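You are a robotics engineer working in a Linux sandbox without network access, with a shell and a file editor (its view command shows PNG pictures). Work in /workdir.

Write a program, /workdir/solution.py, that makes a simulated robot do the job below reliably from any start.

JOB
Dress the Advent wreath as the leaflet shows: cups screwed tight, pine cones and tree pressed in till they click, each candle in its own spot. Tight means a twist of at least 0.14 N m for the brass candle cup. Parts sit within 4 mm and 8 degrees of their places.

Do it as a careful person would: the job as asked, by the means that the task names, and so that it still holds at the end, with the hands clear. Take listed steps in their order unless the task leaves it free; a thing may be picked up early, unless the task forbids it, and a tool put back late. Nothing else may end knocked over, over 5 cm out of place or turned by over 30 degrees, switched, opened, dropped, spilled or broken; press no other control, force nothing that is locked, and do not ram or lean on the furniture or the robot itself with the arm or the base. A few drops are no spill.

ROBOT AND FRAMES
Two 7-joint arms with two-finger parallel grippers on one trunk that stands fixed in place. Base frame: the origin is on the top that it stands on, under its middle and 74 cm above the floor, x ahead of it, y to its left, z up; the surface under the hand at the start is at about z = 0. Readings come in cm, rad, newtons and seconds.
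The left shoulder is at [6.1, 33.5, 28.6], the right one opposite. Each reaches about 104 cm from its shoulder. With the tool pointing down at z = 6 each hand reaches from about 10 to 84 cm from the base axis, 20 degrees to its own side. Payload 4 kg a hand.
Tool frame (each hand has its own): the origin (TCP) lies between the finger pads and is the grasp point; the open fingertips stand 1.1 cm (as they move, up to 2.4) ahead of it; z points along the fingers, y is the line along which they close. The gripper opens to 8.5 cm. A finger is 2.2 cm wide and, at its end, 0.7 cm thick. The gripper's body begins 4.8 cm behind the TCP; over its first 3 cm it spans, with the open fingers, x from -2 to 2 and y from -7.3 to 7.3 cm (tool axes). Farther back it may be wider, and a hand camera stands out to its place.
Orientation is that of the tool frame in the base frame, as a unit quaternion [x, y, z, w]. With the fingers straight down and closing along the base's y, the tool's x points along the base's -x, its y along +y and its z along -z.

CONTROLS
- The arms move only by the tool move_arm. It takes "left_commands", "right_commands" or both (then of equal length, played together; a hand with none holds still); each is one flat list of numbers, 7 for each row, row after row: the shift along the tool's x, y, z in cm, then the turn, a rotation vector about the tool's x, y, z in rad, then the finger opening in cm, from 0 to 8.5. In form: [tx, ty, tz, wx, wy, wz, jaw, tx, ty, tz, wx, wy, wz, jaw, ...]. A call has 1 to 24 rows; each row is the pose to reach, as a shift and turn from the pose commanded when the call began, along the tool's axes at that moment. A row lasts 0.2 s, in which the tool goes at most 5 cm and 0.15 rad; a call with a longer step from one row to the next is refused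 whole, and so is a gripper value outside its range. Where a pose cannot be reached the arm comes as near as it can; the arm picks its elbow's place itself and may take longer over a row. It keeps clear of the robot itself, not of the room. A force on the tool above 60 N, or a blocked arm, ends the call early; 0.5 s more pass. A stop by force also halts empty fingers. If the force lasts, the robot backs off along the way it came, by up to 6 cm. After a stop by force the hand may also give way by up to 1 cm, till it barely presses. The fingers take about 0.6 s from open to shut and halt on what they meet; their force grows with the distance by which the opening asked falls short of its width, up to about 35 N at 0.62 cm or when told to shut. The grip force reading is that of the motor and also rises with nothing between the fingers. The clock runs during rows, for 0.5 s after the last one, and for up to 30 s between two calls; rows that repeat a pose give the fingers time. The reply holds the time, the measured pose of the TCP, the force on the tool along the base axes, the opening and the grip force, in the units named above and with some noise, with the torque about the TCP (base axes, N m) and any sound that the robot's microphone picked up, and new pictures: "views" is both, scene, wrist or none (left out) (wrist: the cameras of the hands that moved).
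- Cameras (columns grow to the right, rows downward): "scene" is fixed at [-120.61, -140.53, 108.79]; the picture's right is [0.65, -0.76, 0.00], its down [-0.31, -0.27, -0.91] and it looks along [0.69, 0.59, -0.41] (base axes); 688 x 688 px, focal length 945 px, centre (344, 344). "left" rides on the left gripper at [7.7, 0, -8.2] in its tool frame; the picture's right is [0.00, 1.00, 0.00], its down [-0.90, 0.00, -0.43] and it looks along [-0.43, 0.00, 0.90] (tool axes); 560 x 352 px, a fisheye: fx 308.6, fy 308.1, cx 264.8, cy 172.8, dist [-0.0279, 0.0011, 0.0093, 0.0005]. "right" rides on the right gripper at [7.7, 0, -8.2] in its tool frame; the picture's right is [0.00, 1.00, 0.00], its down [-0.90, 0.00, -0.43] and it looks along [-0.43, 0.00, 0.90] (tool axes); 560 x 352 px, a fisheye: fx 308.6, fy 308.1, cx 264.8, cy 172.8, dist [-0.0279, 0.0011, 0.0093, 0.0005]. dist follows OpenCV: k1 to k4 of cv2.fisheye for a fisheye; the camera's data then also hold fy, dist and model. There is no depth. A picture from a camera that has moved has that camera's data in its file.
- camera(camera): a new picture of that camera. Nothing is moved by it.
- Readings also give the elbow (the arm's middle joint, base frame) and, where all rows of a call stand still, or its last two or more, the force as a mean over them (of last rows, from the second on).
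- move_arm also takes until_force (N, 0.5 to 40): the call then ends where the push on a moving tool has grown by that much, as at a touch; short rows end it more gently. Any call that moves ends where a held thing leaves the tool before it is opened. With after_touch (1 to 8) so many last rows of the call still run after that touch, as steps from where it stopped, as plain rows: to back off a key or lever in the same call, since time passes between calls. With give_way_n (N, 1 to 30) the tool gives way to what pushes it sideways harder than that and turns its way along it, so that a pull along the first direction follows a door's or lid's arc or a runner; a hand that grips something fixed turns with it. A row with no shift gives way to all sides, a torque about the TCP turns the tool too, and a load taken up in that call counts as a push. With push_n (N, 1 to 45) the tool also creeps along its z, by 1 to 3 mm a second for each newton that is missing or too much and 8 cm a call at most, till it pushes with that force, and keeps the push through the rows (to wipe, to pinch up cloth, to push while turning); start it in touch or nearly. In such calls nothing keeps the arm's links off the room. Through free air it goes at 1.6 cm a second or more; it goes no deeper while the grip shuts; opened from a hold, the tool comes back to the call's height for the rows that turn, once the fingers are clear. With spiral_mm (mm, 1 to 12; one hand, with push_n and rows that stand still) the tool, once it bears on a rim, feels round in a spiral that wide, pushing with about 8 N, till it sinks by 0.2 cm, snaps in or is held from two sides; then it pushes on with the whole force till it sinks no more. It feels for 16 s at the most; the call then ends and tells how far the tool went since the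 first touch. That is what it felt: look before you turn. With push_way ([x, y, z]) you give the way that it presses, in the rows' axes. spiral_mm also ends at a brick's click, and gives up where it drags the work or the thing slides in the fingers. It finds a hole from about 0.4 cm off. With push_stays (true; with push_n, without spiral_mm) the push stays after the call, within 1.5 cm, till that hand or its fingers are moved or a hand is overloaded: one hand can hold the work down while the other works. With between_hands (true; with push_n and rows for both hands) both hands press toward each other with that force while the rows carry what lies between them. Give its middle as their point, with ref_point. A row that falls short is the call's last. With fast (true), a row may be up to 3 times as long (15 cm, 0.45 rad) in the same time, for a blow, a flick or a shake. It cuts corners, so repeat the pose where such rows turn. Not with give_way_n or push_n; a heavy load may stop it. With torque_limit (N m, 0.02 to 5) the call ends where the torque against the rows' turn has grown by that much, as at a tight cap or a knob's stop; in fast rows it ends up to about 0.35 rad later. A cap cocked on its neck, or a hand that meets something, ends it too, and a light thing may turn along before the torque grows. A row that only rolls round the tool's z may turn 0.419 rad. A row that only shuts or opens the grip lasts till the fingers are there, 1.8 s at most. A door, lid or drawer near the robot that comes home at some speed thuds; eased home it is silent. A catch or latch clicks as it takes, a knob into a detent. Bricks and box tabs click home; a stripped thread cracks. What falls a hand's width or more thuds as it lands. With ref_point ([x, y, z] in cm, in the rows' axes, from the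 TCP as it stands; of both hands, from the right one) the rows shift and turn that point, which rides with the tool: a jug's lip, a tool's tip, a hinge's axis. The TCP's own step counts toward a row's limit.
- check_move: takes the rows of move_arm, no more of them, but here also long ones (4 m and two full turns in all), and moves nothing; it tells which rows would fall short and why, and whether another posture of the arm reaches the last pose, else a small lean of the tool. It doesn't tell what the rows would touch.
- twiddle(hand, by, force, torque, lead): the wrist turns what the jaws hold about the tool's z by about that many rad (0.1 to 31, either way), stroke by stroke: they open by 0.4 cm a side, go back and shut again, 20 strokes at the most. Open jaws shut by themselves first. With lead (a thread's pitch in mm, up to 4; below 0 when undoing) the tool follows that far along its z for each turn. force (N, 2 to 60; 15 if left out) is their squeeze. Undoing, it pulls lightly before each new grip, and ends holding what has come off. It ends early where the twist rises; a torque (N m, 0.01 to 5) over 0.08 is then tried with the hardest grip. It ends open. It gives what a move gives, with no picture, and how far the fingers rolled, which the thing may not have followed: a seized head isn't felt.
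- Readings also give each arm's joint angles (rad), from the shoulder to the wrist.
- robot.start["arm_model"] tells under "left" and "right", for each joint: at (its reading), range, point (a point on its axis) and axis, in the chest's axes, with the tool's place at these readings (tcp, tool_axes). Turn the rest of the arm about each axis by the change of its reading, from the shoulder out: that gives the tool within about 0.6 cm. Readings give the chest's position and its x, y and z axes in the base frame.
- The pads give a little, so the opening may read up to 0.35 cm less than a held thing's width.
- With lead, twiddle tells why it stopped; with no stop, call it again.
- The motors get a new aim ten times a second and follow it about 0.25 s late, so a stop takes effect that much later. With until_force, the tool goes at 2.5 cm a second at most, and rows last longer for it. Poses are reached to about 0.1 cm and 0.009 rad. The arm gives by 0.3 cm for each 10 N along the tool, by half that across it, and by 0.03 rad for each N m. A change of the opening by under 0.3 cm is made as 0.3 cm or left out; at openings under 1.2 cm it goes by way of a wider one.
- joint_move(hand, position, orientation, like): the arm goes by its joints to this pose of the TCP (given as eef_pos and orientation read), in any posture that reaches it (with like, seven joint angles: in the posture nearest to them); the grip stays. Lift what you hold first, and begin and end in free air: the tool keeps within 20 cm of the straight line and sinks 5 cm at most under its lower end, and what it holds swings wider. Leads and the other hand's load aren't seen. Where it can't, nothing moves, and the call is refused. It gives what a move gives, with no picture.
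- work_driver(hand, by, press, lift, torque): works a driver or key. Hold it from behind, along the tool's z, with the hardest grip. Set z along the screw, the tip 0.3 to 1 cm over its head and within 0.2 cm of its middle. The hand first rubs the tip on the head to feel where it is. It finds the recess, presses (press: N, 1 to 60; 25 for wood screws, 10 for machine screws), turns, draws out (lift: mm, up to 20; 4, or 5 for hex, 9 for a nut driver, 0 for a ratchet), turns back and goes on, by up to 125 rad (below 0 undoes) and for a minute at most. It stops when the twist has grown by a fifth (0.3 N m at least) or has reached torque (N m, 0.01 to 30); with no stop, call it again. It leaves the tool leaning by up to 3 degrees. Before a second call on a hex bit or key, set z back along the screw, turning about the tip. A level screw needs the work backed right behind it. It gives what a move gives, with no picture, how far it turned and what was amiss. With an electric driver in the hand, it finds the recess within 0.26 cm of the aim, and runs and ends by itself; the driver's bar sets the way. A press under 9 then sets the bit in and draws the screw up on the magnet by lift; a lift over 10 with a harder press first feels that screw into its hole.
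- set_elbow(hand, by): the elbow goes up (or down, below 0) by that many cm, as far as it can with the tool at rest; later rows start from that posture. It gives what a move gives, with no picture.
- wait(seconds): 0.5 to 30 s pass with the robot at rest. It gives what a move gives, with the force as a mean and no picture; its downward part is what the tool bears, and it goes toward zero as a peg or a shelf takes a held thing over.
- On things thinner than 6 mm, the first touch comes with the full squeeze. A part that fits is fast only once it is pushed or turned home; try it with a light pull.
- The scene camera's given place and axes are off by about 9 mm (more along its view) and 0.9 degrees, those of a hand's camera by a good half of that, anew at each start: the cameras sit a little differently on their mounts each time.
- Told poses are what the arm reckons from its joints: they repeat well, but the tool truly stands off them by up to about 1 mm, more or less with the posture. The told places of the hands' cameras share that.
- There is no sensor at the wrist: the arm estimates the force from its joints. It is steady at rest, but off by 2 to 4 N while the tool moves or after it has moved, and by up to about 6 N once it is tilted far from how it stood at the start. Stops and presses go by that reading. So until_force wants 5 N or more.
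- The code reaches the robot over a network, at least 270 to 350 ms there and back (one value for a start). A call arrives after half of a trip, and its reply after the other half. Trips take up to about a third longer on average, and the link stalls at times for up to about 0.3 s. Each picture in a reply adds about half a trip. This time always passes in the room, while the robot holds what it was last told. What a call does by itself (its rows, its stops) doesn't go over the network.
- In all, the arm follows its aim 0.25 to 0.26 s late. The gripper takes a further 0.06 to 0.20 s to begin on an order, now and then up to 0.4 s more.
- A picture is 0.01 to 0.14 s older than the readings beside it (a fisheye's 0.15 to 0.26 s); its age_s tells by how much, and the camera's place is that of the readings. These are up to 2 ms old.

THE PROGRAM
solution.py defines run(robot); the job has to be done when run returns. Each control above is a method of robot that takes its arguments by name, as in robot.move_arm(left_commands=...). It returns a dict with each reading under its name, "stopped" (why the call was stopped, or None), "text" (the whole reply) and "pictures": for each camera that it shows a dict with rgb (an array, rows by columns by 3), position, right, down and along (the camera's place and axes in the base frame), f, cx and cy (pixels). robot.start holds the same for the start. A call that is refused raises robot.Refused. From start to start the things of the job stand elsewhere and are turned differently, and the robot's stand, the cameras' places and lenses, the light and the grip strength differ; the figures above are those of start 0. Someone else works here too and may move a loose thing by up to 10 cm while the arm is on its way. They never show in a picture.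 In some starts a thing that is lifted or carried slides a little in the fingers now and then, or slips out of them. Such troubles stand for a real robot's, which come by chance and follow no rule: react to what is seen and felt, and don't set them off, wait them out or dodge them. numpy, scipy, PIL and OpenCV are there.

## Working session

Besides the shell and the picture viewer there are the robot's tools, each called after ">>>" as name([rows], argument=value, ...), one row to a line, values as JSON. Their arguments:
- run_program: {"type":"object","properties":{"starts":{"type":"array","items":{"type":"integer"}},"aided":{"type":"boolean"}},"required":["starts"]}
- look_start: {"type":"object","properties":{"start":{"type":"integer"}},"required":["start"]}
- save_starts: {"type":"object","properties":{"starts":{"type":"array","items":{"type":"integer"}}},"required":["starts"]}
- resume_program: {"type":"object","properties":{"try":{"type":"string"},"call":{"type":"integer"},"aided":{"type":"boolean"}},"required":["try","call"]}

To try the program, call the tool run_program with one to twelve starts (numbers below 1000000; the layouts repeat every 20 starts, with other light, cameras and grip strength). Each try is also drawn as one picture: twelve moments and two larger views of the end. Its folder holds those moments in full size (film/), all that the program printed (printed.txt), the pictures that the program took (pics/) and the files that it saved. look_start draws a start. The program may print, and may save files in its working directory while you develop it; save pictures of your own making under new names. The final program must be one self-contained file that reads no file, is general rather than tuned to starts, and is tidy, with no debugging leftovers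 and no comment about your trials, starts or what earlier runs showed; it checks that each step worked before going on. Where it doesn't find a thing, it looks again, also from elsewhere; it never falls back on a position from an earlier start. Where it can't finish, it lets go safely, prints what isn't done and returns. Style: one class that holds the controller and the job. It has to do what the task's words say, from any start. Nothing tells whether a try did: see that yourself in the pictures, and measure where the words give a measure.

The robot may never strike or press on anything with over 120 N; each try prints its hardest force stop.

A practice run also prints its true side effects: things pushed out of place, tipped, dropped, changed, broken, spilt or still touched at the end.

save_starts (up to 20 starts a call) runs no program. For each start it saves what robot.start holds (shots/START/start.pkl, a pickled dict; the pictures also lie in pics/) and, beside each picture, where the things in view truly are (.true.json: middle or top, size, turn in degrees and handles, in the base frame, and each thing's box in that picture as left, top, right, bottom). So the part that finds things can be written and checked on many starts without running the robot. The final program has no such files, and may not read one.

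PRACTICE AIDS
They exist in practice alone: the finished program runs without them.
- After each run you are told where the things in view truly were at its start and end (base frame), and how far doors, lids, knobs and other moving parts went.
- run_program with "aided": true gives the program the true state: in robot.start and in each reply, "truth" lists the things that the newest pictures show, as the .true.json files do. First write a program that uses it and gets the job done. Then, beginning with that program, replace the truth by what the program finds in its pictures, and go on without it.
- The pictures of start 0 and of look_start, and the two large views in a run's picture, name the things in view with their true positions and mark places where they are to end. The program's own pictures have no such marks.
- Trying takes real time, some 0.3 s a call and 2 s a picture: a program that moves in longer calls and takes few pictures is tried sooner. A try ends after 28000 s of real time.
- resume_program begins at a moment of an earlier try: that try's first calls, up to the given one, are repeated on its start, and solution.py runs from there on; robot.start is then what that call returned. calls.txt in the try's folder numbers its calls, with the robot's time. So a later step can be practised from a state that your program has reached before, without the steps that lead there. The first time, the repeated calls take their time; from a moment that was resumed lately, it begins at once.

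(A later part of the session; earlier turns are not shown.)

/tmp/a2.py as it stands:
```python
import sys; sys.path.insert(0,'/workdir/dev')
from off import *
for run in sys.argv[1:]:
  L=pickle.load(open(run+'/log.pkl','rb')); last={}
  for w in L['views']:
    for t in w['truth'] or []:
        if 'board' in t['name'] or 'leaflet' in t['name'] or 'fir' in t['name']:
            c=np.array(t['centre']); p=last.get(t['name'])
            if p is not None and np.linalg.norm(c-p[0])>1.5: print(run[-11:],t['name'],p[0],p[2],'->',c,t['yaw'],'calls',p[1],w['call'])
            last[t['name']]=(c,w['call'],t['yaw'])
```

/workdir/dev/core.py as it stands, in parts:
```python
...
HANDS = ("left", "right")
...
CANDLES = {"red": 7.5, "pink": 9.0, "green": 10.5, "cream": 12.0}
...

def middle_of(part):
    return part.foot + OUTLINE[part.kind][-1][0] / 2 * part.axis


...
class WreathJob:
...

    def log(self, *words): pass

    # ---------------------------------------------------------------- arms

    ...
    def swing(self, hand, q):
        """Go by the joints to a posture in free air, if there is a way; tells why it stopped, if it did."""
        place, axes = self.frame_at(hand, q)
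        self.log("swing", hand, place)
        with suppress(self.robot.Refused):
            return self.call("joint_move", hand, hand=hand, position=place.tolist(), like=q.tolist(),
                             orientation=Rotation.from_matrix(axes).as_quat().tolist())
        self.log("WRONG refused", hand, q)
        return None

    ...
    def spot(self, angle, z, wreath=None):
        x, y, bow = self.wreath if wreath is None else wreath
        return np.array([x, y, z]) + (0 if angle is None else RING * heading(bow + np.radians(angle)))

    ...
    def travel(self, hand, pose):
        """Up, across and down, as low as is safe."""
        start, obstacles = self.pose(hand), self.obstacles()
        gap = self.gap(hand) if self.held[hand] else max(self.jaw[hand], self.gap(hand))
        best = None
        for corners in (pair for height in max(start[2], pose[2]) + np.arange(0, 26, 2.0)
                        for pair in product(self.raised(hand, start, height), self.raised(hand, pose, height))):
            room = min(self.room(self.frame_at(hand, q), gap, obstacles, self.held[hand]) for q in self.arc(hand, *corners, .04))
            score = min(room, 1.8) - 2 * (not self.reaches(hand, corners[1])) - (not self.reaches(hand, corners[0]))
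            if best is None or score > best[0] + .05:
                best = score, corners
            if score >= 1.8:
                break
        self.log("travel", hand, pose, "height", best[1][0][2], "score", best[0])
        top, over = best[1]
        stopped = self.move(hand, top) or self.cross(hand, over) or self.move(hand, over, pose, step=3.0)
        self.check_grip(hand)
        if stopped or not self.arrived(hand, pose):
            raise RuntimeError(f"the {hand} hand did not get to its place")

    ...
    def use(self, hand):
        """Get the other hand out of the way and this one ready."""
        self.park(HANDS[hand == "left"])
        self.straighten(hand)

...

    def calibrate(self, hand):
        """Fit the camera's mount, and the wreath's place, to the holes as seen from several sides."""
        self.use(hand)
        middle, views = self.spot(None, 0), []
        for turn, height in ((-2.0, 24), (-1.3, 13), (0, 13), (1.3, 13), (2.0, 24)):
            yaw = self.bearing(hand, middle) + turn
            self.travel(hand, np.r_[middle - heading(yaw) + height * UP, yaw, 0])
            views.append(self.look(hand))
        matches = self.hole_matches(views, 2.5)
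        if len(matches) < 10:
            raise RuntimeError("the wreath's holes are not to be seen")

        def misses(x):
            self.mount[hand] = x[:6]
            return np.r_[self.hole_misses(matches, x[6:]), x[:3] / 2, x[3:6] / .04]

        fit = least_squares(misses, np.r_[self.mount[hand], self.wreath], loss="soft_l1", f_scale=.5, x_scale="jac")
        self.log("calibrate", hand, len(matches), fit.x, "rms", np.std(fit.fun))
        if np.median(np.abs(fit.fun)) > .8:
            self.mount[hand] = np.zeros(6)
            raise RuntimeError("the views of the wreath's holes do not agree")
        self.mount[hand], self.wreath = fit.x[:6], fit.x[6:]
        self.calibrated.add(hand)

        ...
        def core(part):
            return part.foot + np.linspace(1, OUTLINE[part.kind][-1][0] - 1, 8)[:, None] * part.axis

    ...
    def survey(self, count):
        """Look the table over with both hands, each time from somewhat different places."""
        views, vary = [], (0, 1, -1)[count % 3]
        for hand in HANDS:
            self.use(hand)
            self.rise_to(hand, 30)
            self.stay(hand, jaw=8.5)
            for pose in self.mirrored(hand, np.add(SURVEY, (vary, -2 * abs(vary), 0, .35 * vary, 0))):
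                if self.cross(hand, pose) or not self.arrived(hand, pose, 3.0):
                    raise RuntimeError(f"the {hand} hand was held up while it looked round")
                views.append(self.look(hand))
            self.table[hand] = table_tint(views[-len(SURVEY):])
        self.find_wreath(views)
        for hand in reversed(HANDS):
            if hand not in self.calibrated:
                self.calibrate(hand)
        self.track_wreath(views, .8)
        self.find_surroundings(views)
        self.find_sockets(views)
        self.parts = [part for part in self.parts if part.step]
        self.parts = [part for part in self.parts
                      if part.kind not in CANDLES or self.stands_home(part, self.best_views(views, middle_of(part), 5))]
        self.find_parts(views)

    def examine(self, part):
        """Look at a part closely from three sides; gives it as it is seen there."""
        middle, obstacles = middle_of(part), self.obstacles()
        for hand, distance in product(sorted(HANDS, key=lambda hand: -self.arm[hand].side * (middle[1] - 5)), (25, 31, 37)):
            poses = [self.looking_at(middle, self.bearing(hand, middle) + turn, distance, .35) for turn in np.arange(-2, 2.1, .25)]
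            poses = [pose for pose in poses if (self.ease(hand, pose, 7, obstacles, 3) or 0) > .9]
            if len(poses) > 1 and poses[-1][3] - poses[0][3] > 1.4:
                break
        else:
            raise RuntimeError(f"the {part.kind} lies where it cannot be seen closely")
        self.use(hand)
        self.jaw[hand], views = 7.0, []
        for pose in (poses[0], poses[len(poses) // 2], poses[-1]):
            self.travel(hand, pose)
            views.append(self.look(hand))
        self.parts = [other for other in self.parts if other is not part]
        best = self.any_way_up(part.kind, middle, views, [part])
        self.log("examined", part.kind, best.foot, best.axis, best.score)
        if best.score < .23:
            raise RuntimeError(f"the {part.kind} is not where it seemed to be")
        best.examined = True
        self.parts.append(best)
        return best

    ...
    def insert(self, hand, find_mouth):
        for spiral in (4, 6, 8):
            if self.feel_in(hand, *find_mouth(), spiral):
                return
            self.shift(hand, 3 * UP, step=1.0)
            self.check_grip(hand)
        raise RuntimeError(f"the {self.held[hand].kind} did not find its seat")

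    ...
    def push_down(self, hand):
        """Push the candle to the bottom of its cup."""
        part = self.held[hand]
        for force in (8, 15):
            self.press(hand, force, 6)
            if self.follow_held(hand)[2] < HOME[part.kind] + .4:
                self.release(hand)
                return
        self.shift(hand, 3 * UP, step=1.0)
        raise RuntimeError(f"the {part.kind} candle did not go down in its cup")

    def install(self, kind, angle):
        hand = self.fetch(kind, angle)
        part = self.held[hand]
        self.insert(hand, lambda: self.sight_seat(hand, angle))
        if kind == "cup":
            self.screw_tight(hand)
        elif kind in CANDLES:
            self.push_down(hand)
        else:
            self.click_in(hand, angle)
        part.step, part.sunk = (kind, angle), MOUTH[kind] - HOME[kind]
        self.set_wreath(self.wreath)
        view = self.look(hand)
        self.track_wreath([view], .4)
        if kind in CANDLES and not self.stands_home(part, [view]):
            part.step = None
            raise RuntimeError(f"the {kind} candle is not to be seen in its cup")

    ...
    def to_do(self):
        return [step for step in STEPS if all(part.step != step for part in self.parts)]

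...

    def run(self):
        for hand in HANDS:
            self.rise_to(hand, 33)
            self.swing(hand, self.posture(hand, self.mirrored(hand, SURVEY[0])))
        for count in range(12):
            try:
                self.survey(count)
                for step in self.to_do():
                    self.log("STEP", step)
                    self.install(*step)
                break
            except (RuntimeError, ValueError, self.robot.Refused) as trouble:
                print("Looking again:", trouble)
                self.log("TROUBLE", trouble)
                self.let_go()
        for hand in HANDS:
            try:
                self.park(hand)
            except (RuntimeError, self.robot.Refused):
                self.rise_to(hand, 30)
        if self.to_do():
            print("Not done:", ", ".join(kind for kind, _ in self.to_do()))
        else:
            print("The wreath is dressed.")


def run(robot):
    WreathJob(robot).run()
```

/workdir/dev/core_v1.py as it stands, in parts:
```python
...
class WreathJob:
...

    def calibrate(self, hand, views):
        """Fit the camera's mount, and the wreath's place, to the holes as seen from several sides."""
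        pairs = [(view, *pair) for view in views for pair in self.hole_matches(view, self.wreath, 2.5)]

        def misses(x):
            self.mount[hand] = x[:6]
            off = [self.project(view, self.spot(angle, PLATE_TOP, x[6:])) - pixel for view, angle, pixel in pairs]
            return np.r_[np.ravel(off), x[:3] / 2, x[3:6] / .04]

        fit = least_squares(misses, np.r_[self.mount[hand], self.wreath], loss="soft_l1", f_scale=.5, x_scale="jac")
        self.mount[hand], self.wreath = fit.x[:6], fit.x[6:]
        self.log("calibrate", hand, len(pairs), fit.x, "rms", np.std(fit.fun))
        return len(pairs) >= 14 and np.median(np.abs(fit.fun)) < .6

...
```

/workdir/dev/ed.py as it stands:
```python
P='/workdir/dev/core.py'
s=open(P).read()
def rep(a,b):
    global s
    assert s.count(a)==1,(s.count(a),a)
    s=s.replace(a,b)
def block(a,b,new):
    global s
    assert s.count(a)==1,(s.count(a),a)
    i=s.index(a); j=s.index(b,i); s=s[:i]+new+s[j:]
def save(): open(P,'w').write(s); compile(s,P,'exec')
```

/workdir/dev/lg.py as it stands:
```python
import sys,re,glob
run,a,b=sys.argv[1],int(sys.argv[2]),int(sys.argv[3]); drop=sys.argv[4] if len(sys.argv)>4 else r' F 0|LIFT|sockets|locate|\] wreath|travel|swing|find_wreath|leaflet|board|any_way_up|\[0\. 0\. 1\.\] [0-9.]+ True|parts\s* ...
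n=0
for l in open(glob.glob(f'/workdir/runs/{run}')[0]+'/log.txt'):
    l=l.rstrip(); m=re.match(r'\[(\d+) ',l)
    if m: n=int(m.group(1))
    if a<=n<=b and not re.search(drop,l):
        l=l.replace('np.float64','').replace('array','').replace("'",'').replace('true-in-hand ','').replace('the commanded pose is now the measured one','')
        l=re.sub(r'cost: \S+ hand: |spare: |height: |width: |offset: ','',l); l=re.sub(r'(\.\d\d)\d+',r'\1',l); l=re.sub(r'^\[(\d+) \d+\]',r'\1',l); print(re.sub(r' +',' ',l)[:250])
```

```bash
cd /workdir && python3 - <<'E'
import sys; sys.path.insert(0,'dev')
from ed import *
rep('''    def calibrate(self, hand):
        """Fit the camera's mount, and the wreath's place, to the holes as seen from several sides."""
        self.use(hand)
        middle, views = self.spot(None, 0), []
''','''    def calibrate(self, hand, views):
        """Fit the camera's mount, and the wreath's place, to the holes in these views and from several sides."""
        self.use(hand)
        middle, views = self.spot(None, 0), [view for view in views if view.hand == hand]
''')
rep("self.calibrate(hand)","self.calibrate(hand, views)")
save()
E
python3 dev/lg.py 029_start303 412 430 'xxx' | cut -c1-170;  python3 dev/lg.py 029_start303 431 640 | cut -c1-170; echo; python3 dev/lg.py 029_start317 172 188 'xxx' | cut -c1-170; python3 dev/lg.py 029_start317 189 360 | cut -c1-170; python3 /tmp/a2.py runs/029*
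```

```text
412 swing right [ 28.58 -31.35 17.79]
414 F 0.5 [-0.9, 1.9, -0.1] [-0.59, -0.34, 0.02]
415 locate cone 0.4 [ 0.02 -0. ]
416 F 0.25 [-0.6, 0.9, -0.8] [-0.15, -0.27, -0.13]
417 locate cone 0.43 [0.02 0. ]
421 gripped 3.21 at [ 28.62 -31.35 4.89 5.76 0.26]
426 LIFT cone right 1.4 0.4 0.1
426 travel right [25.91 7.67 12.92 3.14 0.27] height 14.92 score 1.8
427 swing right [ 32.71 -25.51 14.45]
 STOP 428 joint_move stopped (right hand): the held thing left the tool; 
 HEARD 428 thud
428 DRIFT before 0.02 after 0.34 right [ 0.26 0.3 0. 2.13 -0.01 0.88 0.14]
428 LOST cone
428 TROUBLE a part slipped out of the right hand
429 travel right [ 25. -46. 33. -0.6 0. ] height 33.0 score 1.8
430 swing right [ 28.87 -38.57 32.99]
 cone [ 36.7 -31.52 0.4 ] [0. 0. 1.] 0.43 False
 cream [23.35 29.72 0.2 ] [0. 0. 1.] 0.41 False
 cone [ 29.48 -32.99 4.18] [-0.93 -0.24 -0.28] 0.37 False
473 STEP (cone, 0)
489 examined cone [ 29.6 -33.1 3.73] [-0.95 -0.24 -0.18] 0.29
489 ways clear_away -5.0 drag -8.0
489 plan cone [ 29.6 -33.1 3.73] [-0.95 -0.24 -0.18] {right, 3.1, 2.87, risk: 0.1, [-2.59, -0.73, 0.85, -0.01, 0.26], 1.8, merit: 2.53, goal: None}
497 gripped 3.21 at [ 27.01 -33.82 4.58 -0.01 0.26]
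521 examined cone [ 35.15 -15.78 3.77] [ 0.56 -0.81 -0.2 ] 0.31
521 ways pick -4.9 clear_away -5.0 turn_over -1.8 drag -8.0
521 plan cone [ 35.15 -15.78 3.77] [ 0.56 -0.81 -0.2 ] {right, 3.1, 2.86, risk: 0.76, [2.34, -3.37, 0.77, -0.96, 0.65], 1.8, merit: -0.29, goal: (([ 37.63, -16.61, 0.4 ])
530 gripped 3.08 at [ 37.55 -19.11 4.54 -0.96 0.65]
538 view 97 feel_in:1304 err [ 0.05 0.02 -0.08] tilt 2 vs 0 gap 3.08
538 held cone 0.44 [-0.07 -0.04 -0.02] [ 0.9 -0. -0.44]
543 touch [ 37.63 -16.66 1.75] [ 37.63 -16.61 1.8 ] [-0.2, 2.5, -1.6]
 STOP 544 move_arm stopped in row 2 (right hand): it sank and bears again, or is held from two sides; 
544 press 10 {spiral_mm: 4} [ 38.6 -17.7 4.35] [-2.5, 4.2, 0.2]
563 examined cone [ 37.44 -16.59 0.4 ] [0. 0. 1.] 0.48
563 ways pick 2.0
563 plan cone [ 37.44 -16.59 0.4 ] [0. 0. 1.] {right, 3.1, 2.86, risk: 0.0, [0.0, 0.0, 4.54, 0.52, 0.0], 1.8, merit: 1.96, goal: (([26.53, 7.37, 1. ]), (0.78), 0)}
574 gripped 3.21 at [ 37.44 -16.54 4.94 0.52 0. ]
584 view 103 sight_seat:1286 err [-0.1 -0.04 -0.01] tilt 2 vs 0 gap 3.21
584 held cone 0.38 [-0.06 0.02 -0.07] [ 0.01 -0.03 -1. ]
586 view 104 feel_in:1304 err [ 0.01 0.03 -0.06] tilt 2 vs 0 gap 3.21
586 held cone 0.37 [-0.01 0.03 -0.09] [-0.01 -0.02 -1. ]
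591 touch [26.37 7.51 1.11] [26.36 7.46 2.4 ] [0.8, 0.1, 1.2]
 HEARD 592 snap
592 press 17 {} [26.45 7.5 5.45] [-1.5, -4.9, 17.3] snap
595 STEP (cone, 270)
611 examined cone [ 36.75 -31.53 0.4 ] [0. 0. 1.] 0.48
611 ways pick 1.9
611 plan cone [ 36.75 -31.53 0.4 ] [0. 0. 1.] {right, 3.1, 2.86, risk: 0.0, [0.0, 0.0, 4.54, 0.52, 0.0], 1.8, merit: 1.88, goal: (([34.06, 14.21, 1. ]), (0.52), 0)}
622 gripped 3.21 at [ 36.76 -31.51 4.94 0.52 0. ]
633 view 111 sight_seat:1286 err [-0.09 0. -0.04] tilt 2 vs 0 gap 3.21
633 held cone 0.35 [ 0.02 0.01 -0.16] [-0.01 -0.01 -1. ]
635 view 112 feel_in:1304 err [-0.11 -0.01 0.01] tilt 2 vs 0 gap 3.21
635 held cone 0.42 [ 0.02 0.01 -0.05] [-0.02 -0.02 -1. ]
640 touch [34.05 14.3 1.1 ] [33.98 14.25 2.4 ] [-0.6, -0.9, 0.8]
 HEARD 641 snap

172 straighten [ 1.39 0.28 0.91 1.72 -0.22 1.26 -2.32]
172 swing right [35.55 -8.65 28. ]
173 travel right [ 27.97 -34.96 12.17 0.26 0.26] height 27.97 score 1.8
174 swing right [ 34.66 -23.71 27.88]
175 swing right [ 27.97 -34.96 27.97]
177 F 0.5 [1.1, 0.9, 0.7] [-0.27, 0.08, -0.07]
178 locate cup 0.63 [ 0.05 -0.11]
179 F 0.25 [-0.2, 0.5, -0.3] [-0.17, -0.01, -0.09]
180 locate cup 0.59 [ 0.04 -0.03]
184 gripped 2.96 at [ 28.06 -35.09 6.17 0.26 0.26]
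185 LIFT cup right 0 1.1 -0.7
185 travel right [25.68 2.04 14.9 1.05 0.26] height 14.9 score 1.8
 STOP 186 move_arm stopped in row 1 (right hand): the held thing left the tool; 
186 LOST cup
186 TROUBLE a part slipped out of the right hand
187 travel right [ 25. -46. 33. -0.6 0. ] height 33.0 score 1.8
188 swing right [ 27.19 -40.66 32.89]
 tree [42.21 25.54 0.08] [ 0.72 -0. 0.69] 0.54 False
 cone [ 36.87 -41.37 0.4 ] [0. 0. 1.] 0.44 False
 cone [ 35.89 -33.96 0.4 ] [0. 0. 1.] 0.44 False
 cone [ 34.9 -26.55 0.4 ] [0. 0. 1.] 0.41 False
 cream [18.53 19.11 0.2 ] [0. 0. 1.] 0.32 False
231 STEP (cup, 315)
231 ways pick 1.5
231 plan cup [ 27.5 -35.08 1.8 ] [0. 0. 1.] {right, 2.6, 2.96, risk: 0.08, [0.34, -0.33, 4.37, 5.5, 0.26], 1.8, merit: 1.47, goal: (([25.44, 1.56, 3.6 ]), (1.04), 0)}
242 gripped 2.96 at [ 27.87 -35.49 6.17 5.5 0.26]
249 view 52 sight_seat:1286 err [ 0.05 -0.01 -0.03] tilt 1 vs 0 gap 2.96
249 held cup 0.48 [ 0.06 -0.05 0.06] [-0.28 0.01 -0.96]
251 view 53 feel_in:1304 err [ 0.01 -0.01 -0.12] tilt 1 vs 0 gap 2.96
251 held cup 0.48 [ 0.01 -0.05 0.01] [-0.26 0.01 -0.97]
256 touch [25.33 1.54 3.91] [25.35 1.56 4.5 ] [0.3, -1.2, 0.6]
265 gripped 2.96 at [25.35 1.6 8.04 1.05 0. ]
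266 twiddle 16.23 None [25.43 1.57 7.91]
 STOP 267 twiddle the twist at the wrist rose to the torque asked for
267 twiddle 18.73 the twist at the wrist rose to the torque asked for [25.41 1.55 7.86]
269 STEP (cup, 225)
269 ways pick 0.7
269 plan cup [ 19.56 -36.14 1.8 ] [0. 0. 1.] {right, 2.6, 2.96, risk: 0.06, [0.9, -0.24, 4.85, 6.02, 0.39], 1.8, merit: 0.71, goal: (([35.59, 1.42, 3.6 ]), (0.78), 0)}
270 straighten [ 1.46 0.25 0.52 1.69 -0.13 1.24 -2.08]
283 gripped 2.88 at [ 20.54 -36.52 6.65 6.02 0.39]
290 view 59 sight_seat:1286 err [ 0.02 -0.01 -0.02] tilt 0 vs 0 gap 2.88
290 held cup 0.53 [ 0.03 -0.05 -0.02] [-0.39 0.01 -0.92]
292 view 60 feel_in:1304 err [-0. -0.02 -0.11] tilt 0 vs 0 gap 2.88
292 held cup 0.46 [ 0.01 -0.02 -0.06] [-0.39 0. -0.92]
297 touch [35.57 1.52 3.89] [35.57 1.55 4.5 ] [-1.1, -0.8, 1.0]
310 gripped 2.88 at [35.56 1.52 8.02 0.79 0. ]
311 twiddle 16.23 None [35.62 1.49 7.9 ]
 STOP 312 twiddle the twist at the wrist rose to the torque asked for
312 twiddle 18.73 the twist at the wrist rose to the torque asked for [35.61 1.55 7.86]
314 STEP (tree, None)
315 straighten [ 1.25 0.39 0.58 1.51 -0.23 1.3 -2.01]
337 examined tree [42.2 25.57 0.16] [ 0.73 -0.01 0.69] 0.61
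337 ways pick -2.6 clear_away -5.5 turn_over -2.0 drag -8.0
337 plan tree [42.2 25.57 0.16] [ 0.73 -0.01 0.69] {left, 8.5, 2.9, risk: 0.25, [5.71, -0.04, 7.61, 3.13, 0.26], 1.8, merit: -0.53, goal: (([35.04, 23.06, 0.4 ]), (5.23),
350 gripped 2.75 at [47.91 25.55 7.77 3.13 0.26]
357 view 69 feel_in:1304 err [-0.09 -0.05 -0.04] tilt 1 vs 0 gap 2.73
357 held tree 0.21 [-0.03 -0.07 -0.02] [-0.88 0.01 -0.48]
```

```bash
cd /workdir && python3 - <<'E'
import sys,re; sys.path.insert(0,'dev')
import ed
from ed import *
rep('''                self.survey(count)
                for step in self.to_do():
                    self.log("STEP", step)
                    self.install(*step)
                break
''','''                self.survey(count)
                if not self.to_do():
                    break
                for step in self.to_do():
                    self.log("STEP", step)
                    self.install(*step)
''')
rep('''    def run(self):
        for hand in HANDS:''','''    def run(self):
        """Look round and do what is left to do, till a look finds all done."""
        for hand in HANDS:''')
rep('''def middle_of(part):''','''def name_of(kind):
    return kind + " candle" if kind in CANDLES else kind


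def middle_of(part):''')
ed.s=ed.s.replace('{part.kind} candle','{part.kind}').replace('{kind} candle','{kind}')
ed.s='\n'.join(re.sub(r'\{((?:part\.|self\.held\[hand\]\.)?kind)\}',r'{name_of(\1)}',l) if 'raise RuntimeError' in l else l for l in ed.s.split('\n'))
rep('", ".join(kind for kind, _ in self.to_do())','", ".join(name_of(kind) for kind, _ in self.to_do())')
save()
E
cat > dev/final.py <<'E'
import re
s=open('/workdir/dev/core.py').read()
s=s.replace("    def log(self, *words): pass\n\n","")
s='\n'.join(l for l in s.split('\n') if not l.strip().startswith('self.log('))
assert 'self.log' not in s
compile(s,'solution.py','exec'); open('/workdir/solution.py','w').write(s)
print(len(s.split('\n')),'lines; longest',max(map(len,s.split('\n'))), sum(len(l)>120 for l in s.split('\n')),'over 120')
E
python3 dev/final.py; python3 -m pyflakes solution.py 2>&1 | head; ./mk hooks; cp dev/core.py dev/core_v8.py
```

```text
1430 lines; longest 132 20 over 120
python3.13: No module named pyflakes
```

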